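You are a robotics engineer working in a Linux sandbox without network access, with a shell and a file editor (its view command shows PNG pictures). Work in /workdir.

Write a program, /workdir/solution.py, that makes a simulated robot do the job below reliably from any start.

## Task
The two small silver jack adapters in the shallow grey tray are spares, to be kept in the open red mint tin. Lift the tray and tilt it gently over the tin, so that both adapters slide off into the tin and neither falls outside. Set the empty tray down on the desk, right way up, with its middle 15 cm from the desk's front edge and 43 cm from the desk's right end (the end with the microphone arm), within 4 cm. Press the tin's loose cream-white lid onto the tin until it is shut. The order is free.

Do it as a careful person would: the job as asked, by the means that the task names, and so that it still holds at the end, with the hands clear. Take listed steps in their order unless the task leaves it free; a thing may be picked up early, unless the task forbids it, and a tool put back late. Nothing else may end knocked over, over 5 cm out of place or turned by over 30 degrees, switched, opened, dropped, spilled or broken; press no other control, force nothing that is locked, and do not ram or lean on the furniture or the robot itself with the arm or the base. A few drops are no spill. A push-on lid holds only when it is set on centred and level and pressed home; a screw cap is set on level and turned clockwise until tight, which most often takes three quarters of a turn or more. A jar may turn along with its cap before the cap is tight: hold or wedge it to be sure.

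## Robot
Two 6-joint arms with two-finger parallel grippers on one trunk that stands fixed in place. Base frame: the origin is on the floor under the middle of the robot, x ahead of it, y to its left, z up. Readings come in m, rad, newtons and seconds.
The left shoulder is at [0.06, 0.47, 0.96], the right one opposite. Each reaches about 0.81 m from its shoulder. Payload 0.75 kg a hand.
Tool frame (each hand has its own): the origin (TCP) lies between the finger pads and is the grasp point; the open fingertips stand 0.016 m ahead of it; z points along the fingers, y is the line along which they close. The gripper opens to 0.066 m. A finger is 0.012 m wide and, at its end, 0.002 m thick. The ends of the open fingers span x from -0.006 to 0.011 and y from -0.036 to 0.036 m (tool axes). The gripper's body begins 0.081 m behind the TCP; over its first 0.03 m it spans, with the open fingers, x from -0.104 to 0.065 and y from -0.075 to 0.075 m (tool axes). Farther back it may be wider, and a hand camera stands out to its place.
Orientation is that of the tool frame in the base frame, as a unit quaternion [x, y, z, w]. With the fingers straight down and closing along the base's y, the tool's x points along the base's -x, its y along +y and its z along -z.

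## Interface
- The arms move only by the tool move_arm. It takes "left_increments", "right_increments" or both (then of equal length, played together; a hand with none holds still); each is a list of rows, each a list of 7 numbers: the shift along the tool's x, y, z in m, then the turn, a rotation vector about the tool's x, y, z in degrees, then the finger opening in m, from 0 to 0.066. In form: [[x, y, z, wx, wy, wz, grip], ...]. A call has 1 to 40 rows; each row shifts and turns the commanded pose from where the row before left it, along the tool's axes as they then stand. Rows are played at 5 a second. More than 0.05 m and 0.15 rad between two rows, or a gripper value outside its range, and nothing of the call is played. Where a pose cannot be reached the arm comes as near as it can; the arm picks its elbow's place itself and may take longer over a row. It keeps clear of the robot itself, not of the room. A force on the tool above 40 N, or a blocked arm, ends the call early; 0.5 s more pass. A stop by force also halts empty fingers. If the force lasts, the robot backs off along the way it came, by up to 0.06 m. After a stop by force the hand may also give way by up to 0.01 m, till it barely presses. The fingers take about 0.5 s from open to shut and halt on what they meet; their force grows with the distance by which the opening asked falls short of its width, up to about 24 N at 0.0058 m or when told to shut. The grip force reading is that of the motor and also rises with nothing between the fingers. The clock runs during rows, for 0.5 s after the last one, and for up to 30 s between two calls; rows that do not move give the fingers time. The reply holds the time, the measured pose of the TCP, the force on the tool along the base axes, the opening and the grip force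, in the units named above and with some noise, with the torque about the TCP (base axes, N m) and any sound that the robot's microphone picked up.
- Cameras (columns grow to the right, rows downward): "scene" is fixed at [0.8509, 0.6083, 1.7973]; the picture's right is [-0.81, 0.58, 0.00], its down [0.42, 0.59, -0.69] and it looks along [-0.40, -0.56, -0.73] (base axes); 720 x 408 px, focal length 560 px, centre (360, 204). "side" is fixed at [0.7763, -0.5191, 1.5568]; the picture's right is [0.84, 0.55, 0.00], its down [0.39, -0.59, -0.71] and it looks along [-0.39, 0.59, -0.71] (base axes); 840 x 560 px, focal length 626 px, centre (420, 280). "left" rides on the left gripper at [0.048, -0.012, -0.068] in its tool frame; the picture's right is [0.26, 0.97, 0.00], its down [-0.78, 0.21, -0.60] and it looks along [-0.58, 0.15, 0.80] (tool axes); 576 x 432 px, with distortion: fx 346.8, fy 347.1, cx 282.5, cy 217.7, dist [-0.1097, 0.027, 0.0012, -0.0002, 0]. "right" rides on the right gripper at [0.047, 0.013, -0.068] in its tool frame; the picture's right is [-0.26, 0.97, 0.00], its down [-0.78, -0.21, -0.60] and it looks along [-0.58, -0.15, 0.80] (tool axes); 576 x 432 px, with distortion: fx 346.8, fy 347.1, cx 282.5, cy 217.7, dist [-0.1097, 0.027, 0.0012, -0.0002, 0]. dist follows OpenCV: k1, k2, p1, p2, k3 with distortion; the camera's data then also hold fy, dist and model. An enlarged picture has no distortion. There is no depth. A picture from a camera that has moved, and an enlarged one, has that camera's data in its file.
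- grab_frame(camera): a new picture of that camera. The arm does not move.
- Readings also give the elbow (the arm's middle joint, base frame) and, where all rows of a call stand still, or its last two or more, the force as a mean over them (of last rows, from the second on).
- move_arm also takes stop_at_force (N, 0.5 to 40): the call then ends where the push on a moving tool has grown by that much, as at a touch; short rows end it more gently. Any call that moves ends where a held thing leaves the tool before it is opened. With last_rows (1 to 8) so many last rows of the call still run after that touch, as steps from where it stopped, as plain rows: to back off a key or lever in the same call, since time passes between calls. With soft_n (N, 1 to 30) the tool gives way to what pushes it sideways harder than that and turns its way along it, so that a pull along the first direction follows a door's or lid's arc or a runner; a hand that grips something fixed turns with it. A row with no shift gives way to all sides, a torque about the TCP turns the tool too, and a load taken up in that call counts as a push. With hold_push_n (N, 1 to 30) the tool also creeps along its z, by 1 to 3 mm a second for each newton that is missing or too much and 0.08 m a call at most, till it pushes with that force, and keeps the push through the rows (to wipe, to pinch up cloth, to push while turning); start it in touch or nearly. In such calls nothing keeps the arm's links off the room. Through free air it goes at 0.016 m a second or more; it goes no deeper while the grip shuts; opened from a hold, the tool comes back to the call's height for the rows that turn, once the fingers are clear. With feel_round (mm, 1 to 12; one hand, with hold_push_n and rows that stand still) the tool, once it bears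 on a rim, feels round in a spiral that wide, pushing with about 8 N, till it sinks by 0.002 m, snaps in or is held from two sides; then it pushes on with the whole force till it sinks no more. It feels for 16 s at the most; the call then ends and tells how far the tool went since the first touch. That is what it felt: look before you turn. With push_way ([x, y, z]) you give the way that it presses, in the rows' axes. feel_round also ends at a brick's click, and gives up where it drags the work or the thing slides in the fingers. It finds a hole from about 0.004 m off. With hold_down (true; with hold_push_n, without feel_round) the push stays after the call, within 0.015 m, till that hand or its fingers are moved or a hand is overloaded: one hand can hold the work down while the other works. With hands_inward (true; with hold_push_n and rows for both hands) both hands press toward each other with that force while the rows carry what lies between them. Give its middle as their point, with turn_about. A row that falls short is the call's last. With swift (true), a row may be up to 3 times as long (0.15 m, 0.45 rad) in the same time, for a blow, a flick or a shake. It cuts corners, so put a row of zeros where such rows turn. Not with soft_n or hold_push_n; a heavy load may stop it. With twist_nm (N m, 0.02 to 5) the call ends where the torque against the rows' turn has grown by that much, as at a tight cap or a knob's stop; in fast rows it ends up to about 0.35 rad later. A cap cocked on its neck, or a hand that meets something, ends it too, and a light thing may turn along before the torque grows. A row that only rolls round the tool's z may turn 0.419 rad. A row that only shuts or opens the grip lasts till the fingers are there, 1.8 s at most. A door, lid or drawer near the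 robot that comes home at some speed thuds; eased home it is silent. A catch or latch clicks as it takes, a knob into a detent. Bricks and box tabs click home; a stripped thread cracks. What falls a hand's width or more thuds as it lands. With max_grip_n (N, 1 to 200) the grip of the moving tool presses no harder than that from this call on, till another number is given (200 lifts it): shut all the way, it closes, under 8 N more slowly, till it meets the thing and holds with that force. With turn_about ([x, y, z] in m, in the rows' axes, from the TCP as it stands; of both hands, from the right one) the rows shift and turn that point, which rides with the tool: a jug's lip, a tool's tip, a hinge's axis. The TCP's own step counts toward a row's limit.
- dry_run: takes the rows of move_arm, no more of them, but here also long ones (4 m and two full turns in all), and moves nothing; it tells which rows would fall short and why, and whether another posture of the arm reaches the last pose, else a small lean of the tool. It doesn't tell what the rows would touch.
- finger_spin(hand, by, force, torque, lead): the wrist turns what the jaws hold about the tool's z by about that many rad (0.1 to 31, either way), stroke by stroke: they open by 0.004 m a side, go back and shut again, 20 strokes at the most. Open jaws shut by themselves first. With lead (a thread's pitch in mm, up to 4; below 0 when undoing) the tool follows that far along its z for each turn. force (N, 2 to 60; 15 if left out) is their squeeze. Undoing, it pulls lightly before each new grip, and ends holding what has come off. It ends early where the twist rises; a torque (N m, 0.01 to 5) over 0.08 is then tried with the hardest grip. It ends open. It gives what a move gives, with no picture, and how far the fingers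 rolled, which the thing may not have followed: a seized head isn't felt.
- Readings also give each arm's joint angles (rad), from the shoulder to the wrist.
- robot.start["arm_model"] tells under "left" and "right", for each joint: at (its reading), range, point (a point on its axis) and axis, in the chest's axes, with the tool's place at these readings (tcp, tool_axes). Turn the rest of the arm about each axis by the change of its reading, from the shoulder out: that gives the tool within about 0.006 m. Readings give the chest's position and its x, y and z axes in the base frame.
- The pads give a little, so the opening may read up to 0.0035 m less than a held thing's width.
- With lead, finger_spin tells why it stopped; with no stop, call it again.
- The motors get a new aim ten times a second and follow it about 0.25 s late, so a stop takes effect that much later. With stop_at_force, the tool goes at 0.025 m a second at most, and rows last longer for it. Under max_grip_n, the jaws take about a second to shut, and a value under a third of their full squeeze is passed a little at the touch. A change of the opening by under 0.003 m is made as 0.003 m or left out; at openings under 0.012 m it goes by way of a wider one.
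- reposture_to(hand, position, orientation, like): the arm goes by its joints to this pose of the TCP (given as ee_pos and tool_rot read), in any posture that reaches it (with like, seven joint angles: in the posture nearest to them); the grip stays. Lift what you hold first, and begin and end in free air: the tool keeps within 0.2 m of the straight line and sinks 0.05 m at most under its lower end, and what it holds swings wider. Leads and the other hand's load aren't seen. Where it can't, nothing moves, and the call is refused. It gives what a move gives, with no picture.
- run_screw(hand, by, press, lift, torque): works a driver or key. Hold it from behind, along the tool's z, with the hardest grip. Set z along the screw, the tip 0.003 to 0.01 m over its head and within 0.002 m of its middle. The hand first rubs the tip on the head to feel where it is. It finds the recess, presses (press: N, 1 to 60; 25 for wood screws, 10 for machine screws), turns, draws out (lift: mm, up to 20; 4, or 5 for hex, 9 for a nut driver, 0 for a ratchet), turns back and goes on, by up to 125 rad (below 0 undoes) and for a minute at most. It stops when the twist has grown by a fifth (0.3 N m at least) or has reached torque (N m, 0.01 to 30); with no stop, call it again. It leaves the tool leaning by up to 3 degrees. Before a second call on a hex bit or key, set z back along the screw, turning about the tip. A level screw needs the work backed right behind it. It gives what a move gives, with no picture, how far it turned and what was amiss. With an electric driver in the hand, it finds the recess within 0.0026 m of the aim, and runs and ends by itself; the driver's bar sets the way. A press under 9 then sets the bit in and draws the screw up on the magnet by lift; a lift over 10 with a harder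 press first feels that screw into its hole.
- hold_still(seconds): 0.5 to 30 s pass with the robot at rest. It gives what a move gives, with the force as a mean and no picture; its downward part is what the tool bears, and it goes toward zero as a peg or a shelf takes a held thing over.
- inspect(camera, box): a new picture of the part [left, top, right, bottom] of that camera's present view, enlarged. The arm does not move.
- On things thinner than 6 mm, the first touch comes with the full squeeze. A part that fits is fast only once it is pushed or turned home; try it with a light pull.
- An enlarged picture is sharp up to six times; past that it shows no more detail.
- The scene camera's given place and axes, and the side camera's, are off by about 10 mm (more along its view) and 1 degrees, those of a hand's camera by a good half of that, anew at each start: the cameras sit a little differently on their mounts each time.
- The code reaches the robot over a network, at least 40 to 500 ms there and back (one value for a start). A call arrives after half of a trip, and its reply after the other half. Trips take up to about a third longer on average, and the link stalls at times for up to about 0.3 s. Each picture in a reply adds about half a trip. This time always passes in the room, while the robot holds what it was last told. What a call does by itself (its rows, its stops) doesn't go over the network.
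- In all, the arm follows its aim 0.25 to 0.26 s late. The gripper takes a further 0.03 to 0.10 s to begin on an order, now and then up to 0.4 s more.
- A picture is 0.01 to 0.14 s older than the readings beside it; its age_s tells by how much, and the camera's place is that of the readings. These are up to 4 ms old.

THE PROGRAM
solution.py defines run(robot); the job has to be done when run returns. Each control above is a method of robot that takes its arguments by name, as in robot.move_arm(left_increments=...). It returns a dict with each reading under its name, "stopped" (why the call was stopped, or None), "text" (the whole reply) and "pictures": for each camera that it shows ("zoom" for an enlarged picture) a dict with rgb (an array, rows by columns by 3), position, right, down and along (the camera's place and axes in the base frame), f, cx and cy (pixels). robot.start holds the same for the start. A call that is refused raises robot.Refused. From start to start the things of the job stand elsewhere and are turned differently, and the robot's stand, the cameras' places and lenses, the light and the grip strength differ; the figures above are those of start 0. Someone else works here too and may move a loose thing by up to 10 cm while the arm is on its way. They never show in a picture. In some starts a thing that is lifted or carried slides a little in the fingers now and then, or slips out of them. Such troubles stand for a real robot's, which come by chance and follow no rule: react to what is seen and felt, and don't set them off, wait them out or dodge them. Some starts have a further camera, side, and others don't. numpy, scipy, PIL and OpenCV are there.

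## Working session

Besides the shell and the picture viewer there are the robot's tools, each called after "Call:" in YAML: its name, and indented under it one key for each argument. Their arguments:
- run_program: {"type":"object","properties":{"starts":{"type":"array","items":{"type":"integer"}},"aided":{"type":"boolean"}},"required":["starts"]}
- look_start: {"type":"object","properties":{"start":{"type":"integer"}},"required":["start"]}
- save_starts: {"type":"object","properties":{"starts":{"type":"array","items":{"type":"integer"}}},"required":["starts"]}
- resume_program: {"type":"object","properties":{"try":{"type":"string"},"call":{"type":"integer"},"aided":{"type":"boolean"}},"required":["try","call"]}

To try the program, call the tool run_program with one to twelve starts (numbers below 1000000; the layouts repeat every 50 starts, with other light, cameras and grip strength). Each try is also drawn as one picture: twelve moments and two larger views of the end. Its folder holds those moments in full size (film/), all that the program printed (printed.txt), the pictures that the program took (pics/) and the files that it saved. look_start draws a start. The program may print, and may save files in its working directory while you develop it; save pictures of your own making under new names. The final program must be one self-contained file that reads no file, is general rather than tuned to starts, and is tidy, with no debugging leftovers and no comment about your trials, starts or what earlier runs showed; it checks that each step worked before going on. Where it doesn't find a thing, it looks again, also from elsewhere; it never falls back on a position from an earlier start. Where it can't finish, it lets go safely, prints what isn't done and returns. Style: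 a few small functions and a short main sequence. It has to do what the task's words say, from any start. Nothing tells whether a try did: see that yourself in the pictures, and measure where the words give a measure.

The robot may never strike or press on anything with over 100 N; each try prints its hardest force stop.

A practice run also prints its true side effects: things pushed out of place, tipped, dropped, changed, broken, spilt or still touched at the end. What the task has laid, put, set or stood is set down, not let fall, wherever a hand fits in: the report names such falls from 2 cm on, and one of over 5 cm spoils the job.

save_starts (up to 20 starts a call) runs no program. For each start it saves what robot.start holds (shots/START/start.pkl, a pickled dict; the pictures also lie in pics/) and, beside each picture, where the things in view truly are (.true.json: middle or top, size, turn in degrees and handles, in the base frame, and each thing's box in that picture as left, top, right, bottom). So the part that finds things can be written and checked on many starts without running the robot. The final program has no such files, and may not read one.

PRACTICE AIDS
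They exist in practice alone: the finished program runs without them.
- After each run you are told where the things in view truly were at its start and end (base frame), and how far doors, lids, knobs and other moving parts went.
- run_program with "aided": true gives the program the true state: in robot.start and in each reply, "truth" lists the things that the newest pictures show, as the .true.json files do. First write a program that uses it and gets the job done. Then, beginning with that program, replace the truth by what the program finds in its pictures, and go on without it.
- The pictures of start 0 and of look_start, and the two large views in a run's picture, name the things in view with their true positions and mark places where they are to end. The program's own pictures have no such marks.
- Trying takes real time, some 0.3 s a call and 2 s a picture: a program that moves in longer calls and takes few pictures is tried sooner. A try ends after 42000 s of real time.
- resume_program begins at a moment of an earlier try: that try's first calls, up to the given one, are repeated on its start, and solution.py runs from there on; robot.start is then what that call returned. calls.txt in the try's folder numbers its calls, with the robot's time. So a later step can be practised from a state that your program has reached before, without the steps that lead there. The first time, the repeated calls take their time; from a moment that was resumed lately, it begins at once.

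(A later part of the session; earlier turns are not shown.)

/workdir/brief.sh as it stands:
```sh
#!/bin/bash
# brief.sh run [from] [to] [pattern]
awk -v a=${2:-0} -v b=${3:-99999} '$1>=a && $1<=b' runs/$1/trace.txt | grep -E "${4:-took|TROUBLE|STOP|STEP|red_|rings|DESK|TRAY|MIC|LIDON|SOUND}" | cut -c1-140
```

Call:
run_program:
  starts: [66,71,72,73,74,75,76,77,78,79,80,81]
  aided: true

```text
start 66: the program ran to its end; ended at 547 s after 379 calls; force stops 0; side effects: none; picture: runs/050_start66/film.png
truly, at the start (base frame, m): badge blank tray middle [0.4, -0.13, 0.807], turned -90.0 degrees; mint tin middle [0.359, 0.052, 0.835], turned 101.0 degrees; jack adapter middle [0.4, -0.146, 0.809], turned -90.0 degrees; jack adapter middle [0.409, -0.121, 0.809], turned -90.0 degrees; studio desk top [0.42, 0.04, 0.8], turned -90.0 degrees; microphone boom middle [0.422, -0.286, 1.223], turned to 45.0 degrees (shut -5.0, open 45.0); mint tin lid middle [0.4, 0.15, 0.806], turned -90.0 degrees; gate pedal footswitch middle [0.566, -0.142, 0.847], slid to -0.0 (shut 0.0, open 0.004); headphones middle [0.421, 0.394, 0.842], turned -70.0 degrees; pick box lid middle [0.62, 0.015, 0.849], turned -78.0 degrees; preamp power switch middle [0.632, -0.24, 0.911], turned to 38.0 degrees (shut 0.0, open 38.0); chorus pedal footswitch middle [0.596, -0.067, 0.847], slid to -0.0 (shut 0.0, open 0.004)
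truly, at the end (base frame, m): badge blank tray middle [0.37, -0.254, 0.807], turned -119.0 degrees; mint tin middle [0.288, 0.021, 0.835], turned 101.0 degrees; jack adapter middle [0.271, 0.018, 0.813], turned 102.0 degrees; jack adapter middle [0.288, 0.024, 0.808], turned 147.0 degrees; studio desk top [0.42, 0.04, 0.8], turned -90.0 degrees; headphones middle [0.421, 0.394, 0.842], turned -70.0 degrees; microphone arm middle [0.294, -0.579, 0.965], turned to -20.0 degrees (shut -20.0, open 80.0); mint tin lid middle [0.288, 0.021, 0.876], turned -76.0 degrees; microphone boom middle [0.422, -0.286, 1.223], turned to 45.0 degrees (shut -5.0, open 45.0); headphone lead middle [0.396, 0.573, 0.808]; right arrow key middle [0.267, -0.041, 0.678], slid to -0.0 (shut 0.0, open 0.002); down arrow key middle [0.267, -0.022, 0.678], slid to -0.0 (shut 0.0, open 0.002); gate pedal footswitch middle [0.566, -0.142, 0.847], slid to -0.0 (shut 0.0, open 0.004); computer keyboard middle [0.309, 0.12, 0.667], turned -90.0 degrees; left arrow key middle [0.267, -0.002, 0.678], slid to -0.0 (shut 0.0, open 0.002); preamp phantom switch middle [0.632, -0.285, 0.902], turned to -0.0 degrees (shut 0.0, open 38.0)
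truly, parts that move: microphone boom turns from -5 (shut) to 45 (open) degrees: 45 at the start, 45 to 45 on the way, 45 at the end; gate pedal footswitch slides from 0 (shut) to 4 (open) mm: -0 at the start, -0 to -0 on the way, -0 at the end; preamp power switch turns from 0 (shut) to 38 (open) degrees: 38 at the start, 38 to 38 on the way, 38 at the end; chorus pedal footswitch slides from 0 (shut) to 4 (open) mm: -0 at the start, -0 to -0 on the way, -0 at the end; microphone arm turns from -20 (shut) to 80 (open) degrees: -20 at the start, -20 to -20 on the way, -20 at the end; function key slides from 0 (shut) to 2 (open) mm: -0 at the start, -0 to -0 on the way, -0 at the end; space bar slides from 0 (shut) to 2 (open) mm: -0 at the start, -0 to -0 on the way, -0 at the end; left alt key slides from 0 (shut) to 2 (open) mm: -0 at the start, -0 to -0 on the way, -0 at the end
Trouble: the tin is not seen where it should be.
The job is done.

start 71: the program ran to its end; ended at 622 s after 418 calls; force stops 0; side effects: none; picture: runs/050_start71/film.png
truly, at the start (base frame, m): badge blank tray middle [0.45, -0.13, 0.807], turned -90.0 degrees; mint tin middle [0.562, -0.034, 0.835], turned -47.0 degrees; jack adapter middle [0.45, -0.146, 0.809], turned -90.0 degrees; jack adapter middle [0.459, -0.121, 0.809], turned -90.0 degrees; studio desk top [0.47, 0.04, 0.8], turned -90.0 degrees; microphone boom middle [0.472, -0.286, 1.223], turned to 45.0 degrees (shut -5.0, open 45.0); mint tin lid middle [0.45, 0.15, 0.806], turned -90.0 degrees; headphones middle [0.471, 0.394, 0.842], turned -70.0 degrees
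truly, at the end (base frame, m): badge blank tray middle [0.435, -0.256, 0.807], turned -120.0 degrees; mint tin middle [0.569, -0.034, 0.835], turned -45.0 degrees; jack adapter middle [0.564, -0.029, 0.819], turned 45.0 degrees; jack adapter middle [0.564, -0.039, 0.808], turned 112.0 degrees; studio desk top [0.47, 0.04, 0.8], turned -90.0 degrees; headphones middle [0.471, 0.394, 0.842], turned -70.0 degrees; microphone arm middle [0.344, -0.579, 0.965], turned to -20.0 degrees (shut -20.0, open 80.0); left control key middle [0.317, 0.286, 0.678], slid to -0.0 (shut 0.0, open 0.002); microphone boom middle [0.472, -0.286, 1.223], turned to 45.0 degrees (shut -5.0, open 45.0); computer mouse middle [0.39, -0.43, 0.679], turned -98.0 degrees; right arrow key middle [0.317, -0.041, 0.678], slid to -0.0 (shut 0.0, open 0.002); headphone lead middle [0.446, 0.573, 0.808]; down arrow key middle [0.317, -0.022, 0.678], slid to -0.0 (shut 0.0, open 0.002); up arrow key middle [0.337, -0.022, 0.678], slid to -0.0 (shut 0.0, open 0.002); computer keyboard middle [0.359, 0.12, 0.667], turned -90.0 degrees; left arrow key middle [0.317, -0.002, 0.678], slid to -0.0 (shut 0.0, open 0.002)
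truly, parts that move: microphone boom turns from -5 (shut) to 45 (open) degrees: 45 at the start, 45 to 45 on the way, 45 at the end; microphone arm turns from -20 (shut) to 80 (open) degrees: -20 at the start, -20 to -20 on the way, -20 at the end; right control key slides from 0 (shut) to 2 (open) mm: -0 at the start, -0 to -0 on the way, -0 at the end; right shift key slides from 0 (shut) to 2 (open) mm: -0 at the start, -0 to -0 on the way, -0 at the end; right arrow key slides from 0 (shut) to 2 (open) mm: -0 at the start, -0 to -0 on the way, -0 at the end; down arrow key slides from 0 (shut) to 2 (open) mm: -0 at the start, -0 to -0 on the way, -0 at the end; up arrow key slides from 0 (shut) to 2 (open) mm: -0 at the start, -0 to -0 on the way, -0 at the end; left arrow key slides from 0 (shut) to 2 (open) mm: -0 at the start, -0 to -0 on the way, -0 at the end
Trouble: the left arm has stopped in row 7 (left hand): the held thing left the tool; the commanded pose is now the measured one.
The job is done.

start 72: the program ran to its end; ended at 397 s after 347 calls; force stops 0; side effects: none; picture: runs/050_start72/film.png
truly, at the start (base frame, m): badge blank tray middle [0.4, -0.13, 0.807], turned -90.0 degrees; mint tin middle [0.494, 0.075, 0.835], turned -135.0 degrees; jack adapter middle [0.4, -0.146, 0.809], turned -90.0 degrees; jack adapter middle [0.409, -0.121, 0.809], turned -90.0 degrees; studio desk top [0.42, 0.04, 0.8], turned -90.0 degrees; microphone boom middle [0.422, -0.286, 1.223], turned to 45.0 degrees (shut -5.0, open 45.0); mint tin lid middle [0.4, 0.15, 0.806], turned -90.0 degrees; gate pedal footswitch middle [0.566, -0.142, 0.847], slid to -0.0 (shut 0.0, open 0.004); headphones middle [0.421, 0.394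, 0.842], turned -70.0 degrees; chorus pedal footswitch middle [0.596, -0.067, 0.847], slid to -0.0 (shut 0.0, open 0.004); preamp power switch middle [0.632, -0.24, 0.911], turned to 38.0 degrees (shut 0.0, open 38.0); gate pedal middle [0.6, -0.145, 0.82], turned -95.0 degrees
truly, at the end (base frame, m): badge blank tray middle [0.396, -0.266, 0.807], turned -113.0 degrees; mint tin middle [0.493, 0.081, 0.835], turned -137.0 degrees; jack adapter middle [0.506, 0.074, 0.808], turned 39.0 degrees; jack adapter middle [0.492, 0.08, 0.808], turned 44.0 degrees; studio desk top [0.42, 0.04, 0.8], turned -90.0 degrees; headphones middle [0.421, 0.394, 0.842], turned -70.0 degrees; microphone arm middle [0.294, -0.579, 0.965], turned to -20.0 degrees (shut -20.0, open 80.0); microphone boom middle [0.422, -0.286, 1.223], turned to 45.0 degrees (shut -5.0, open 45.0); mint tin lid middle [0.493, 0.081, 0.876], turned -138.0 degrees; space bar middle [0.267, 0.16, 0.678], slid to -0.0 (shut 0.0, open 0.002); headphone lead middle [0.396, 0.573, 0.808]; right arrow key middle [0.267, -0.041, 0.678], slid to -0.0 (shut 0.0, open 0.002); gate pedal footswitch middle [0.566, -0.142, 0.847], slid to -0.0 (shut 0.0, open 0.004); down arrow key middle [0.267, -0.022, 0.678], slid to -0.0 (shut 0.0, open 0.002); computer keyboard middle [0.309, 0.12, 0.667], turned -90.0 degrees; right alt key middle [0.267, 0.084, 0.678], slid to -0.0 (shut 0.0, open 0.002)
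truly, parts that move: microphone boom turns from -5 (shut) to 45 (open) degrees: 45 at the start, 45 to 45 on the way, 45 at the end; gate pedal footswitch slides from 0 (shut) to 4 (open) mm: -0 at the start, -0 to -0 on the way, -0 at the end; chorus pedal footswitch slides from 0 (shut) to 4 (open) mm: -0 at the start, -0 to -0 on the way, -0 at the end; preamp power switch turns from 0 (shut) to 38 (open) degrees: 38 at the start, 38 to 38 on the way, 38 at the end; microphone arm turns from -20 (shut) to 80 (open) degrees: -20 at the start, -20 to -20 on the way, -20 at the end; monitor controller mono switch turns from 0 (shut) to 38 (open) degrees: -0 at the start, -0 to -0 on the way, -0 at the end; function key slides from 0 (shut) to 2 (open) mm: -0 at the start, -0 to -0 on the way, -0 at the end; space bar slides from 0 (shut) to 2 (open) mm: -0 at the start, -0 to -0 on the way, -0 at the end
The job is done.

start 73: the program ran to its end; ended at 437 s after 312 calls; force stops 0; side effects: none; picture: runs/050_start73/film.png
truly, at the start (base frame, m): badge blank tray middle [0.45, -0.13, 0.807], turned -90.0 degrees; mint tin middle [0.533, 0.118, 0.835], turned 74.0 degrees; jack adapter middle [0.45, -0.146, 0.809], turned -90.0 degrees; jack adapter middle [0.459, -0.121, 0.809], turned -90.0 degrees; studio desk top [0.47, 0.04, 0.8], turned -90.0 degrees; microphone boom middle [0.472, -0.286, 1.223], turned to 45.0 degrees (shut -5.0, open 45.0); mint tin lid middle [0.45, 0.15, 0.806], turned -90.0 degrees; headphones middle [0.471, 0.394, 0.842], turned -70.0 degrees
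truly, at the end (base frame, m): badge blank tray middle [0.427, -0.256, 0.807], turned -112.0 degrees; mint tin middle [0.546, 0.121, 0.835], turned 84.0 degrees; jack adapter middle [0.553, 0.12, 0.808], turned 84.0 degrees; jack adapter middle [0.532, 0.116, 0.808], turned 82.0 degrees; studio desk top [0.47, 0.04, 0.8], turned -90.0 degrees; headphones middle [0.471, 0.394, 0.842], turned -70.0 degrees; microphone arm middle [0.344, -0.579, 0.965], turned to -20.0 degrees (shut -20.0, open 80.0); left alt key middle [0.317, 0.257, 0.678], slid to -0.0 (shut 0.0, open 0.002); microphone boom middle [0.472, -0.286, 1.223], turned to 45.0 degrees (shut -5.0, open 45.0); function key middle [0.317, 0.232, 0.678], slid to -0.0 (shut 0.0, open 0.002); space bar middle [0.317, 0.16, 0.678], slid to -0.0 (shut 0.0, open 0.002); computer mouse middle [0.39, -0.43, 0.679], turned -98.0 degrees; mint tin lid middle [0.546, 0.121, 0.876], turned -97.0 degrees; right arrow key middle [0.317, -0.041, 0.678], slid to -0.0 (shut 0.0, open 0.002); comma key middle [0.342, 0.123, 0.678], slid to -0.0 (shut 0.0, open 0.002); down arrow key middle [0.317, -0.022, 0.678], slid to -0.0 (shut 0.0, open 0.002)
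truly, parts that move: microphone boom turns from -5 (shut) to 45 (open) degrees: 45 at the start, 45 to 45 on the way, 45 at the end; microphone arm turns from -20 (shut) to 80 (open) degrees: -20 at the start, -20 to -20 on the way, -20 at the end; right arrow key slides from 0 (shut) to 2 (open) mm: -0 at the start, -0 to -0 on the way, -0 at the end; space bar slides from 0 (shut) to 2 (open) mm: -0 at the start, -0 to -0 on the way, -0 at the end; left arrow key slides from 0 (shut) to 2 (open) mm: -0 at the start, -0 to -0 on the way, -0 at the end; function key slides from 0 (shut) to 2 (open) mm: -0 at the start, -0 to -0 on the way, -0 at the end; v key slides from 0 (shut) to 2 (open) mm: -0 at the start, -0 to -0 on the way, -0 at the end; c key slides from 0 (shut) to 2 (open) mm: -0 at the start, -0 to -0 on the way, -0 at the end
The job is done.

start 74: the program ran to its end; ended at 464 s after 346 calls; force stops 0; side effects: none; picture: runs/050_start74/film.png
truly, at the start (base frame, m): badge blank tray middle [0.45, -0.13, 0.807], turned -90.0 degrees; mint tin middle [0.517, 0.072, 0.835], turned 12.0 degrees; jack adapter middle [0.45, -0.146, 0.809], turned -90.0 degrees; jack adapter middle [0.459, -0.121, 0.809], turned -90.0 degrees; studio desk top [0.47, 0.04, 0.8], turned -90.0 degrees; microphone boom middle [0.472, -0.286, 1.223], turned to 45.0 degrees (shut -5.0, open 45.0); mint tin lid middle [0.45, 0.15, 0.806], turned -90.0 degrees; headphones middle [0.471, 0.395, 0.842], turned -70.0 degrees
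truly, at the end (base frame, m): badge blank tray middle [0.422, -0.252, 0.807], turned -118.0 degrees; mint tin middle [0.514, 0.067, 0.835], turned 11.0 degrees; jack adapter middle [0.505, 0.083, 0.814], turned -170.0 degrees; jack adapter middle [0.508, 0.069, 0.808], turned -133.0 degrees; studio desk top [0.47, 0.04, 0.8], turned -90.0 degrees; headphones middle [0.471, 0.395, 0.842], turned -70.0 degrees; microphone arm middle [0.345, -0.579, 0.965], turned to -20.0 degrees (shut -20.0, open 80.0); microphone boom middle [0.472, -0.286, 1.223], turned to 45.0 degrees (shut -5.0, open 45.0); computer mouse middle [0.39, -0.43, 0.679], turned -98.0 degrees; mint tin lid middle [0.514, 0.067, 0.876], turned 11.0 degrees; right arrow key middle [0.317, -0.041, 0.678], slid to -0.0 (shut 0.0, open 0.002); headphone lead middle [0.445, 0.573, 0.808]; down arrow key middle [0.317, -0.022, 0.678], slid to -0.0 (shut 0.0, open 0.002); right alt key middle [0.317, 0.084, 0.678], slid to -0.0 (shut 0.0, open 0.002); up arrow key middle [0.337, -0.022, 0.678], slid to -0.0 (shut 0.0, open 0.002); computer keyboard middle [0.359, 0.12, 0.667], turned -90.0 degrees
truly, parts that move: microphone boom turns from -5 (shut) to 45 (open) degrees: 45 at the start, 45 to 45 on the way, 45 at the end; microphone arm turns from -20 (shut) to 80 (open) degrees: -20 at the start, -20 to -20 on the way, -20 at the end; left arrow key slides from 0 (shut) to 2 (open) mm: -0 at the start, -0 to -0 on the way, -0 at the end; function key slides from 0 (shut) to 2 (open) mm: -0 at the start, -0 to -0 on the way, -0 at the end; space bar slides from 0 (shut) to 2 (open) mm: -0 at the start, -0 to -0 on the way, -0 at the end; v key slides from 0 (shut) to 2 (open) mm: -0 at the start, -0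 to -0 on the way, -0 at the end; c key slides from 0 (shut) to 2 (open) mm: -0 at the start, -0 to -0 on the way, -0 at the end; b key slides from 0 (shut) to 2 (open) mm: -0 at the start, -0 to -0 on the way, -0 at the end
The job is done.

start 75: the program ran to its end; ended at 569 s after 376 calls; force stops 0; side effects: none; picture: runs/050_start75/film.png
truly, at the start (base frame, m): badge blank tray middle [0.5, -0.18, 0.807], turned -90.0 degrees; mint tin middle [0.598, 0.013, 0.835], turned 69.0 degrees; jack adapter middle [0.5, -0.196, 0.809], turned -90.0 degrees; jack adapter middle [0.509, -0.171, 0.809], turned -90.0 degrees; studio desk top [0.52, -0.01, 0.8], turned -90.0 degrees; microphone boom middle [0.522, -0.336, 1.223], turned to 45.0 degrees (shut -5.0, open 45.0); mint tin lid middle [0.5, 0.1, 0.806], turned -90.0 degrees; headphones middle [0.521, 0.345, 0.842], turned -70.0 degrees
truly, at the end (base frame, m): badge blank tray middle [0.474, -0.301, 0.807], turned -117.0 degrees; mint tin middle [0.615, 0.006, 0.835], turned 61.0 degrees; jack adapter middle [0.622, 0.007, 0.808], turned 35.0 degrees; jack adapter middle [0.603, 0.018, 0.808], turned 64.0 degrees; studio desk top [0.52, -0.01, 0.8], turned -90.0 degrees; headphones middle [0.521, 0.345, 0.842], turned -70.0 degrees; right arrow key middle [0.367, -0.091, 0.678], slid to -0.0 (shut 0.0, open 0.002); down arrow key middle [0.367, -0.072, 0.678], slid to -0.0 (shut 0.0, open 0.002); headphone lead middle [0.495, 0.523, 0.808]; microphone arm middle [0.395, -0.629, 0.965], turned to -20.0 degrees (shut -20.0, open 80.0); up arrow key middle [0.387, -0.072, 0.678], slid to -0.0 (shut 0.0, open 0.002); left arrow key middle [0.367, -0.052, 0.678],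 slid to -0.0 (shut 0.0, open 0.002); microphone boom middle [0.522, -0.336, 1.223], turned to 45.0 degrees (shut -5.0, open 45.0); computer mouse middle [0.44, -0.48, 0.679], turned -98.0 degrees; right control key middle [0.367, 0.004, 0.678], slid to -0.0 (shut 0.0, open 0.002); right shift key middle [0.391, -0.006, 0.678], slid to -0.0 (shut 0.0, open 0.002)
truly, parts that move: microphone boom turns from -5 (shut) to 45 (open) degrees: 45 at the start, 45 to 45 on the way, 45 at the end; left alt key slides from 0 (shut) to 2 (open) mm: -0 at the start, -0 to -0 on the way, -0 at the end; left control key slides from 0 (shut) to 2 (open) mm: -0 at the start, -0 to -0 on the way, -0 at the end; function key slides from 0 (shut) to 2 (open) mm: -0 at the start, -0 to -0 on the way, -0 at the end; space bar slides from 0 (shut) to 2 (open) mm: -0 at the start, -0 to -0 on the way, -0 at the end; n key slides from 0 (shut) to 2 (open) mm: -0 at the start, -0 to -0 on the way, -0 at the end; m key slides from 0 (shut) to 2 (open) mm: -0 at the start, -0 to -0 on the way, -0 at the end; comma key slides from 0 (shut) to 2 (open) mm: -0 at the start, -0 to -0 on the way, -0 at the end
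The job is done.

start 76: the program ran to its end; ended at 771 s after 424 calls; force stops 0; side effects: none; picture: runs/050_start76/film.png
truly, at the start (base frame, m): badge blank tray middle [0.45, -0.13, 0.807], turned -90.0 degrees; mint tin middle [0.365, 0.042, 0.835], turned -153.0 degrees; jack adapter middle [0.45, -0.146, 0.809], turned -90.0 degrees; jack adapter middle [0.459, -0.121, 0.809], turned -90.0 degrees; studio desk top [0.47, 0.04, 0.8], turned -90.0 degrees; microphone boom middle [0.472, -0.286, 1.223], turned to 45.0 degrees (shut -5.0, open 45.0); mint tin lid middle [0.45, 0.15, 0.806], turned -90.0 degrees; headphones middle [0.471, 0.394, 0.842], turned -70.0 degrees
truly, at the end (base frame, m): badge blank tray middle [0.447, -0.256, 0.807], turned -111.0 degrees; mint tin middle [0.355, 0.041, 0.835], turned -145.0 degrees; jack adapter middle [0.352, 0.056, 0.808], turned 36.0 degrees; jack adapter middle [0.352, 0.042, 0.808], turned 39.0 degrees; studio desk top [0.47, 0.04, 0.8], turned -90.0 degrees; headphones middle [0.471, 0.394, 0.842], turned -70.0 degrees; mint tin lid middle [0.354, 0.044, 0.876], turned -144.0 degrees; microphone arm middle [0.344, -0.579, 0.965], turned to -20.0 degrees (shut -20.0, open 80.0); microphone boom middle [0.472, -0.286, 1.223], turned to 45.0 degrees (shut -5.0, open 45.0); right arrow key middle [0.317, -0.041, 0.678], slid to -0.0 (shut 0.0, open 0.002); down arrow key middle [0.317, -0.022, 0.678], slid to -0.0 (shut 0.0, open 0.002); up arrow key middle [0.337, -0.022, 0.678], slid to -0.0 (shut 0.0, open 0.002); headphone lead middle [0.446, 0.573, 0.808]; left arrow key middle [0.317, -0.002, 0.678], slid to -0.0 (shut 0.0, open 0.002); computer keyboard middle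 [0.359, 0.12, 0.667], turned -90.0 degrees; gate pedal footswitch middle [0.616, -0.142, 0.847], slid to -0.0 (shut 0.0, open 0.004)
truly, parts that move: microphone boom turns from -5 (shut) to 45 (open) degrees: 45 at the start, 45 to 45 on the way, 45 at the end; microphone arm turns from -20 (shut) to 80 (open) degrees: -20 at the start, -20 to -20 on the way, -20 at the end; right arrow key slides from 0 (shut) to 2 (open) mm: -0 at the start, -0 to -0 on the way, -0 at the end; function key slides from 0 (shut) to 2 (open) mm: -0 at the start, -0 to -0 on the way, -0 at the end; v key slides from 0 (shut) to 2 (open) mm: -0 at the start, -0 to -0 on the way, -0 at the end; c key slides from 0 (shut) to 2 (open) mm: -0 at the start, -0 to -0 on the way, -0 at the end; left alt key slides from 0 (shut) to 2 (open) mm: -0 at the start, -0 to -0 on the way, -0 at the end; space bar slides from 0 (shut) to 2 (open) mm: -0 at the start, -0 to -0 on the way, -0 at the end
Trouble: the right arm has stopped in row 8 (right hand): the held thing left the tool; the commanded pose is now the measured one.
Trouble: the right arm has stopped in row 4 (right hand): the held thing left the tool; the commanded pose is now the measured one.
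The job is done.

start 77: the program ran to its end; ended at 458 s after 341 calls; force stops 0; side effects: none; picture: runs/050_start77/film.png
truly, at the start (base frame, m): badge blank tray middle [0.45, -0.13, 0.807], turned -90.0 degrees; mint tin middle [0.532, 0.067, 0.835], turned 98.0 degrees; jack adapter middle [0.45, -0.146, 0.809], turned -90.0 degrees; jack adapter middle [0.459, -0.121, 0.809], turned -90.0 degrees; studio desk top [0.47, 0.04, 0.8], turned -90.0 degrees; microphone boom middle [0.472, -0.286, 1.223], turned to 45.0 degrees (shut -5.0, open 45.0); mint tin lid middle [0.45, 0.15, 0.806], turned -90.0 degrees; headphones middle [0.471, 0.394, 0.842], turned -70.0 degrees
truly, at the end (base frame, m): badge blank tray middle [0.428, -0.244, 0.807], turned -109.0 degrees; mint tin middle [0.483, 0.058, 0.835], turned 99.0 degrees; jack adapter middle [0.492, 0.054, 0.808], turned -87.0 degrees; jack adapter middle [0.467, 0.057, 0.808], turned 99.0 degrees; studio desk top [0.47, 0.04, 0.8], turned -90.0 degrees; headphones middle [0.471, 0.394, 0.842], turned -70.0 degrees; microphone arm middle [0.344, -0.579, 0.965], turned to -20.0 degrees (shut -20.0, open 80.0); microphone boom middle [0.472, -0.286, 1.223], turned to 45.0 degrees (shut -5.0, open 45.0); computer mouse middle [0.39, -0.43, 0.679], turned -98.0 degrees; mint tin lid middle [0.483, 0.058, 0.876], turned -82.0 degrees; right arrow key middle [0.317, -0.041, 0.678], slid to -0.0 (shut 0.0, open 0.002); down arrow key middle [0.317, -0.022, 0.678], slid to -0.0 (shut 0.0, open 0.002); headphone lead middle [0.446, 0.573, 0.808]; computer keyboard middle [0.359, 0.12, 0.667], turned -90.0 degrees; left arrow key middle [0.317, -0.002, 0.678], slid to -0.0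 (shut 0.0, open 0.002); gate pedal footswitch middle [0.616, -0.142, 0.847], slid to -0.0 (shut 0.0, open 0.004)
truly, parts that move: microphone boom turns from -5 (shut) to 45 (open) degrees: 45 at the start, 45 to 45 on the way, 45 at the end; microphone arm turns from -20 (shut) to 80 (open) degrees: -20 at the start, -20 to -20 on the way, -20 at the end; space bar slides from 0 (shut) to 2 (open) mm: -0 at the start, -0 to -0 on the way, -0 at the end; right control key slides from 0 (shut) to 2 (open) mm: -0 at the start, -0 to -0 on the way, -0 at the end; function key slides from 0 (shut) to 2 (open) mm: -0 at the start, -0 to -0 on the way, -0 at the end; left alt key slides from 0 (shut) to 2 (open) mm: -0 at the start, -0 to -0 on the way, -0 at the end; right alt key slides from 0 (shut) to 2 (open) mm: -0 at the start, -0 to -0 on the way, -0 at the end; right shift key slides from 0 (shut) to 2 (open) mm: -0 at the start, -0 to -0 on the way, -0 at the end
Trouble: the tin is not seen where it should be.
The job is done.

start 78: the program ran to its end; ended at 486 s after 337 calls; force stops 0; side effects: none; picture: runs/050_start78/film.png
truly, at the start (base frame, m): badge blank tray middle [0.5, -0.13, 0.807], turned -90.0 degrees; mint tin middle [0.595, 0.12, 0.835], turned -8.0 degrees; jack adapter middle [0.5, -0.146, 0.809], turned -90.0 degrees; jack adapter middle [0.509, -0.121, 0.809], turned -90.0 degrees; studio desk top [0.52, 0.04, 0.8], turned -90.0 degrees; microphone boom middle [0.522, -0.286, 1.223], turned to 45.0 degrees (shut -5.0, open 45.0); mint tin lid middle [0.5, 0.15, 0.806], turned -90.0 degrees
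truly, at the end (base frame, m): badge blank tray middle [0.48, -0.254, 0.807], turned -114.0 degrees; mint tin middle [0.595, 0.204, 0.835], turned -6.0 degrees; jack adapter middle [0.571, 0.2, 0.827], turned 167.0 degrees; jack adapter middle [0.601, 0.198, 0.808], turned -157.0 degrees; studio desk top [0.52, 0.04, 0.8], turned -90.0 degrees; headphones middle [0.521, 0.394, 0.842], turned -70.0 degrees; microphone arm middle [0.394, -0.579, 0.965], turned to -20.0 degrees (shut -20.0, open 80.0); space bar middle [0.367, 0.16, 0.678], slid to -0.0 (shut 0.0, open 0.002); mint tin lid middle [0.595, 0.204, 0.876], turned -4.0 degrees; microphone boom middle [0.522, -0.286, 1.223], turned to 45.0 degrees (shut -5.0, open 45.0); computer mouse middle [0.44, -0.43, 0.679], turned -98.0 degrees; right arrow key middle [0.367, -0.041, 0.678], slid to -0.0 (shut 0.0, open 0.002); down arrow key middle [0.367, -0.022, 0.678], slid to -0.0 (shut 0.0, open 0.002); up arrow key middle [0.387, -0.022, 0.678], slid to -0.0 (shut 0.0, open 0.002); computer keyboard middle [0.409, 0.12, 0.667], turned -90.0 degrees; headphone lead middle [0.496, 0.573, 0.808]
truly, parts that move: microphone boom turns from -5 (shut) to 45 (open) degrees: 45 at the start, 45 to 45 on the way, 45 at the end; microphone arm turns from -20 (shut) to 80 (open) degrees: -20 at the start, -20 to -20 on the way, -20 at the end; function key slides from 0 (shut) to 2 (open) mm: -0 at the start, -0 to -0 on the way, -0 at the end; space bar slides from 0 (shut) to 2 (open) mm: -0 at the start, -0 to -0 on the way, -0 at the end; left alt key slides from 0 (shut) to 2 (open) mm: -0 at the start, -0 to -0 on the way, -0 at the end; left control key slides from 0 (shut) to 2 (open) mm: -0 at the start, -0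 to -0 on the way, -0 at the end; full stop key slides from 0 (shut) to 2 (open) mm: -0 at the start, -0 to -0 on the way, -0 at the end; right alt key slides from 0 (shut) to 2 (open) mm: -0 at the start, -0 to -0 on the way, -0 at the end
Trouble: the tin is not seen where it should be.
The job is done.

start 79: the program ran to its end; ended at 767 s after 462 calls; force stops 0; side effects: none; picture: runs/050_start79/film.png
truly, at the start (base frame, m): badge blank tray middle [0.45, -0.18, 0.807], turned -90.0 degrees; mint tin middle [0.534, -0.026, 0.835], turned -110.0 degrees; jack adapter middle [0.45, -0.196, 0.809], turned -90.0 degrees; jack adapter middle [0.459, -0.171, 0.809], turned -90.0 degrees; studio desk top [0.47, -0.01, 0.8], turned -90.0 degrees; microphone boom middle [0.472, -0.336, 1.223], turned to 45.0 degrees (shut -5.0, open 45.0); mint tin lid middle [0.45, 0.1, 0.806], turned -90.0 degrees; headphones middle [0.471, 0.345, 0.842], turned -70.0 degrees; gate pedal footswitch middle [0.616, -0.192, 0.847], slid to -0.0 (shut 0.0, open 0.004); chorus pedal footswitch middle [0.646, -0.117, 0.847], slid to -0.0 (shut 0.0, open 0.004)
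truly, at the end (base frame, m): badge blank tray middle [0.453, -0.307, 0.807], turned -114.0 degrees; mint tin middle [0.537, -0.032, 0.835], turned -114.0 degrees; jack adapter middle [0.532, -0.024, 0.808], turned 60.0 degrees; jack adapter middle [0.54, -0.038, 0.808], turned 55.0 degrees; studio desk top [0.47, -0.01, 0.8], turned -90.0 degrees; headphones middle [0.471, 0.345, 0.842], turned -70.0 degrees; right arrow key middle [0.317, -0.091, 0.678], slid to -0.0 (shut 0.0, open 0.002); microphone boom middle [0.472, -0.336, 1.223], turned to 45.0 degrees (shut -5.0, open 45.0); down arrow key middle [0.317, -0.072, 0.678], slid to -0.0 (shut 0.0, open 0.002); headphone lead middle [0.445, 0.523, 0.808]; microphone arm middle [0.345, -0.629, 0.965], turned to -20.0 degrees (shut -20.0, open 80.0); up arrow key middle [0.337, -0.072, 0.678], slid to -0.0 (shut 0.0, open 0.002); left arrow key middle [0.317, -0.052, 0.678], slid to -0.0 (shut 0.0, open 0.002); mint tin lid middle [0.537, -0.032, 0.876], turned -109.0 degrees; right shift key middle [0.341, -0.006, 0.678], slid to -0.0 (shut 0.0, open 0.002); right control key middle [0.317, 0.004, 0.678], slid to -0.0 (shut 0.0, open 0.002)
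truly, parts that move: microphone boom turns from -5 (shut) to 45 (open) degrees: 45 at the start, 45 to 45 on the way, 45 at the end; gate pedal footswitch slides from 0 (shut) to 4 (open) mm: -0 at the start, -0 to -0 on the way, -0 at the end; chorus pedal footswitch slides from 0 (shut) to 4 (open) mm: -0 at the start, -0 to -0 on the way, -0 at the end; right arrow key slides from 0 (shut) to 2 (open) mm: -0 at the start, -0 to -0 on the way, -0 at the end; down arrow key slides from 0 (shut) to 2 (open) mm: -0 at the start, -0 to -0 on the way, -0 at the end; left arrow key slides from 0 (shut) to 2 (open) mm: -0 at the start, -0 to -0 on the way, -0 at the end; up arrow key slides from 0 (shut) to 2 (open) mm: -0 at the start, -0 to -0 on the way, -0 at the end; right alt key slides from 0 (shut) to 2 (open) mm: -0 at the start, -0 to -0 on the way, -0 at the end
Trouble: the right hand has missed its grasp.
Trouble: the right hand has missed its grasp.
Trouble: the right hand has missed its grasp.
The job is done.

start 80: the program ran to its end; ended at 473 s after 308 calls; force stops 0; side effects: none; picture: runs/050_start80/film.png
truly, at the start (base frame, m): badge blank tray middle [0.4, -0.13, 0.807], turned -90.0 degrees; mint tin middle [0.47, 0.031, 0.835], turned -11.0 degrees; jack adapter middle [0.4, -0.146, 0.809], turned -90.0 degrees; jack adapter middle [0.409, -0.121, 0.809], turned -90.0 degrees; studio desk top [0.42, 0.04, 0.8], turned -90.0 degrees; microphone boom middle [0.422, -0.286, 1.223], turned to 45.0 degrees (shut -5.0, open 45.0); mint tin lid middle [0.4, 0.15, 0.806], turned -90.0 degrees; gate pedal footswitch middle [0.566, -0.142, 0.847], slid to -0.0 (shut 0.0, open 0.004); headphones middle [0.421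, 0.394, 0.842], turned -70.0 degrees; chorus pedal footswitch middle [0.596, -0.067, 0.847], slid to -0.0 (shut 0.0, open 0.004); preamp power switch middle [0.632, -0.24, 0.911], turned to 38.0 degrees (shut 0.0, open 38.0); pick box lid middle [0.62, 0.015, 0.849], turned -78.0 degrees
truly, at the end (base frame, m): badge blank tray middle [0.39, -0.246, 0.807], turned -116.0 degrees; mint tin middle [0.474, 0.025, 0.835], turned -9.0 degrees; jack adapter middle [0.467, 0.014, 0.808], turned 159.0 degrees; jack adapter middle [0.479, 0.04, 0.808], turned 165.0 degrees; studio desk top [0.42, 0.04, 0.8], turned -90.0 degrees; headphones middle [0.421, 0.394, 0.842], turned -70.0 degrees; microphone arm middle [0.294, -0.579, 0.965], turned to -20.0 degrees (shut -20.0, open 80.0); microphone boom middle [0.422, -0.286, 1.223], turned to 45.0 degrees (shut -5.0, open 45.0); left control key middle [0.267, 0.286, 0.678], slid to -0.0 (shut 0.0, open 0.002); left alt key middle [0.267, 0.257, 0.678], slid to -0.0 (shut 0.0, open 0.002); function key middle [0.267, 0.232, 0.678], slid to -0.0 (shut 0.0, open 0.002); space bar middle [0.267, 0.16, 0.678], slid to -0.0 (shut 0.0, open 0.002); headphone lead middle [0.396, 0.573, 0.808]; right arrow key middle [0.267, -0.041, 0.678], slid to -0.0 (shut 0.0, open 0.002); mint tin lid middle [0.474, 0.025, 0.876], turned -10.0 degrees; down arrow key middle [0.267, -0.022, 0.678], slid to -0.0 (shut 0.0, open 0.002)
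truly, parts that move: microphone boom turns from -5 (shut) to 45 (open) degrees: 45 at the start, 45 to 45 on the way, 45 at the end; gate pedal footswitch slides from 0 (shut) to 4 (open) mm: -0 at the start, -0 to -0 on the way, -0 at the end; chorus pedal footswitch slides from 0 (shut) to 4 (open) mm: -0 at the start, -0 to -0 on the way, -0 at the end; preamp power switch turns from 0 (shut) to 38 (open) degrees: 38 at the start, 38 to 38 on the way, 38 at the end; microphone arm turns from -20 (shut) to 80 (open) degrees: -20 at the start, -20 to -20 on the way, -20 at the end; function key slides from 0 (shut) to 2 (open) mm: -0 at the start, -0 to -0 on the way, -0 at the end; left alt key slides from 0 (shut) to 2 (open) mm: -0 at the start, -0 to -0 on the way, -0 at the end; space bar slides from 0 (shut) to 2 (open) mm: -0 at the start, -0 to -0 on the way, -0 at the end
The job is done.

start 81: the program ran to its end; ended at 399 s after 317 calls; force stops 0; side effects: none; picture: runs/050_start81/film.png
truly, at the start (base frame, m): badge blank tray middle [0.5, -0.18, 0.807], turned -90.0 degrees; mint tin middle [0.582, 0.093, 0.835], turned -54.0 degrees; jack adapter middle [0.5, -0.196, 0.809], turned -90.0 degrees; jack adapter middle [0.509, -0.171, 0.809], turned -90.0 degrees; studio desk top [0.52, -0.01, 0.8], turned -90.0 degrees; microphone boom middle [0.522, -0.336, 1.223], turned to 45.0 degrees (shut -5.0, open 45.0); mint tin lid middle [0.5, 0.1, 0.806], turned -90.0 degrees; headphones middle [0.521, 0.344, 0.842], turned -70.0 degrees
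truly, at the end (base frame, m): badge blank tray middle [0.481, -0.289, 0.807], turned -114.0 degrees; mint tin middle [0.581, 0.094, 0.835], turned -53.0 degrees; jack adapter middle [0.583, 0.1, 0.808], turned 125.0 degrees; jack adapter middle [0.57, 0.082, 0.808], turned 124.0 degrees; studio desk top [0.52, -0.01, 0.8], turned -90.0 degrees; headphones middle [0.521, 0.344, 0.842], turned -70.0 degrees; right arrow key middle [0.367, -0.091, 0.678], slid to -0.0 (shut 0.0, open 0.002); microphone arm middle [0.394, -0.629, 0.965], turned to -20.0 degrees (shut -20.0, open 80.0); down arrow key middle [0.367, -0.072, 0.678], slid to -0.0 (shut 0.0, open 0.002); headphone lead middle [0.496, 0.523, 0.808]; microphone boom middle [0.522, -0.336, 1.223], turned to 45.0 degrees (shut -5.0, open 45.0); up arrow key middle [0.387, -0.072, 0.678], slid to -0.0 (shut 0.0, open 0.002); left arrow key middle [0.367, -0.052, 0.678], slid to -0.0 (shut 0.0, open 0.002); computer mouse middle [0.44, -0.48, 0.679], turned -98.0 degrees; mint tin lid middle [0.581, 0.094, 0.876], turned -52.0 degrees; right shift key middle [0.391, -0.006, 0.678], slid to -0.0 (shut 0.0, open 0.002)
truly, parts that move: microphone boom turns from -5 (shut) to 45 (open) degrees: 45 at the start, 45 to 45 on the way, 45 at the end; left alt key slides from 0 (shut) to 2 (open) mm: -0 at the start, -0 to -0 on the way, -0 at the end; function key slides from 0 (shut) to 2 (open) mm: -0 at the start, -0 to -0 on the way, -0 at the end; left control key slides from 0 (shut) to 2 (open) mm: -0 at the start, -0 to -0 on the way, -0 at the end; space bar slides from 0 (shut) to 2 (open) mm: -0 at the start, -0 to -0 on the way, -0 at the end; right alt key slides from 0 (shut) to 2 (open) mm: -0 at the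 start, -0 to -0 on the way, -0 at the end; slash key slides from 0 (shut) to 2 (open) mm: -0 at the start, -0 to -0 on the way, -0 at the end; z key slides from 0 (shut) to 2 (open) mm: -0 at the start, -0 to -0 on the way, -0 at the end
The job is done.
```

```bash
cd /workdir; grep -vE "POUR|marks" runs/050_start79/trace.txt | cut -c1-115 | grep -B5 -A1 "grip TROUBLE" | head -40; grep -E "grip|took" runs/050_start79/trace.txt | cut -c1-100; echo; ./brief.sh 050_start75 | cut -c1-110
```

```text
99 #20 examine tin 0.97 439,-35,802/5,1,-94 G -12,18,2 E 5,-14,2/-4
103 #21 pour tin 0.97 439,-31,790/-3,1,-96 G -1,-1,-10 E 10,-10,-11/-6
106 #22 examine tray 0.77 455,-311,790/3,-1,66 G 6,-6,-10 E 3,-11,-10/-6
108 #23 take tray 0.29 464,-304,784/3,-1,66 G 9,7,-6 E 11,-5,-16/-6
117 touch right 2,2,-4 12
118 grip TROUBLE the right hand has missed its grasp
118 take TROUBLE the right hand has missed its grasp
--
130 #26 examine tin 0.96 440,-34,802/-5,-2,86 G -11,16,2 E 6,-13,2/-4
134 #27 pour tin 0.97 439,-31,789/-3,0,-97 G -3,-2,-11 E 10,-10,-11/-7
137 #28 examine tray 0.78 459,-302,790/3,-1,66 G 5,-5,-10 E 3,-11,-10/-6
139 #29 take tray 0.30 468,-296,784/3,-1,66 G 9,6,-6 E 12,-5,-16/-6
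149 touch right 1,0,-4 15
150 grip TROUBLE the right hand has missed its grasp
150 take TROUBLE the right hand has missed its grasp
--
196 #36 examine tin 0.97 440,-33,802/-5,-2,86 G -9,15,2 E 6,-13,2/-4
200 #37 pour tin 0.97 440,-31,789/-3,0,-97 G -2,-2,-11 E 10,-10,-11/-7
203 #38 examine tray 0.76 438,-331,790/3,-1,66 G 7,-7,-10 E 2,-12,-10/-6
205 #39 take tray 0.35 449,-325,785/3,-1,66 G 10,7,-5 E 12,-5,-15/-6
214 touch right 2,1,-4 16
215 grip TROUBLE the right hand has missed its grasp
215 take TROUBLE the right hand has missed its grasp
53 grip right 0.0024
53 took tray right lean 20 to 446,-313,800/0,0,65
79 grip right 0.049
79 took tin right lean 30 to 430,-20,800/0,0,85
118 grip TROUBLE the right hand has missed its grasp
150 grip TROUBLE the right hand has missed its grasp
174 grip right 0.0024
174 took tray right lean 20 to 446,-313,800/0,0,65
215 grip TROUBLE the right hand has missed its grasp
246 grip right 0.0046
246 took tray right lean 25 to 483,-37,947/-65,0,86
374 grip left 0.0522
374 took lid left lean 20 to 439,-33,895/0,0,85
442 grip right 0.0518
442 took lid right lean 30 to 542,-31,870/0,0,64

13 DESK (28, 0.25, 0.65, 0.013) tray rel 162,552,-0/0,0,89 true 160,550
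17 TRAY miss False true 160,550
22 view_desk TROUBLE the edges of the desk are not seen
27 DESK (26, 0.25, 0.65, 0.013) tray rel 160,552,0/0,0,90 true 160,550
37 ==== STEP survey True [('tin', '598,13,800', 69), ('lid', '500,100,800', -90)]
43 TRAY miss 116,44,0/0,0,31 true 160,550
58 took tray right lean 20 to 494,-300,800/0,0,65
78 TRAY miss -13,13,0/0,0,1 true 133,421
93 took tin right lean 50 to 430,-10,800/0,0,85
121 took tin right lean 20 to 430,-10,800/0,0,85
162 took tray right lean 25 to 477,-41,947/-65,0,79
254 TRAY miss -5,16,0/0,0,4 true 134,429
259 #54 rings 8
260 ==== STEP fill_tin True [('tin', '429,-9,800', 81), ('lid', '500,100,800', -90)]
264 TRAY miss -4,15,0/0,0,4 true 134,429
264 ==== STEP place_tray True [('tin', '429,-9,800', 81), ('lid', '500,100,800', -90)]
284 took lid left lean 30 to 432,-32,895/0,0,79
323 LIDON 0,-0,71/0,0,1
333 SOUND heard: snap
338 ==== STEP shut_tin True [('tin', '429,-10,800', 80), ('lid', '429,-10,870', -99)]
355 took lid right lean 50 to 605,19,870/0,0,64
355 SOUND heard: pop
375 ==== STEP return_tin True [('tin', '615,6,800', 61), ('lid', '614,6,871', -120)]
```

```bash
cd /workdir; ls; ls src; wc -l src/*.py; grep -l pop runs/0*/trace.txt
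```

```text
brief.sh
cal.pkl
cals.pkl
core.py
desks.pkl
dev.py
e1.py
ed.py
exp1.py
exp2.py
exp3.py
exp4.py
kin.py
kin0.py
lay.py
lib.py
libdev.py
lint.py
marks.pkl
mk.sh
moves.txt
new
pick.py
pics
pours.py
poursim.py
runs
scan.py
sheet.py
shots
show.py
showlog.py
solution.py
src
src_v1
src_v2
src_v3
src_v4
src_v5
src_v6
src_v7
src_v8
start0
t1.py
t10.py
t100.py
t101.py
t102.py
t103.py
t104.py
t105.py
t106.py
t11.py
t12.py
t13.py
t14.py
t15.py
t16.py
t17.py
t18.py
t19.py
t2.py
t20.py
t21.py
t22.py
t23.py
t24.py
t25.py
t26.py
t27.py
t28.py
t29.py
t3.py
t30.py
t31.py
t32.py
t33.py
t34.py
t35.py
t36.py
t37.py
t38.py
t38b.py
t39.py
t4.py
t40.py
t41.py
t42.py
t43.py
t44.py
t45.py
t46.py
t47.py
t48.py
t49.py
t5.py
t50.py
t51.py
t52.py
t53.py
t54.py
t55.py
t56.py
t57.py
t58.py
t59.py
t6.py
t60.py
t61.py
t62.py
t63.py
t64.py
t65.py
t66.py
t67.py
t68.py
t69.py
t7.py
t70.py
t72.py
t73.py
t74.py
t75.py
t76.py
t77.py
t78.py
t79.py
t8.py
t80.py
t81.py
t82.py
t83.py
t84.py
t85.py
t86.py
t87.py
t88.py
t89.py
t9.py
t90.py
t91.py
t92.py
t93.py
t94.py
t95.py
t96.py
t97.py
t98.py
t99.py
tab.py
trace.txt
v
vis.py
wide.py
a_geometry.py
b_vision.py
c_arm.py
d_steps.py
dev.py
e_job.py
exp10.py
exp11.py
exp12.py
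exp13.py
exp14.py
exp5.py
exp6.py
exp7.py
exp8.py
exp9.py
log.py
tmp13.py
  108 src/a_geometry.py
  348 src/b_vision.py
  261 src/c_arm.py
  160 src/d_steps.py
   33 src/dev.py
  398 src/e_job.py
   14 src/exp10.py
   12 src/exp11.py
   38 src/exp12.py
   14 src/exp13.py
    8 src/exp14.py
   13 src/exp5.py
   10 src/exp6.py
   27 src/exp7.py
   28 src/exp8.py
   16 src/exp9.py
   90 src/log.py
  101 src/tmp13.py
 1679 total
runs/050_start75/trace.txt
```

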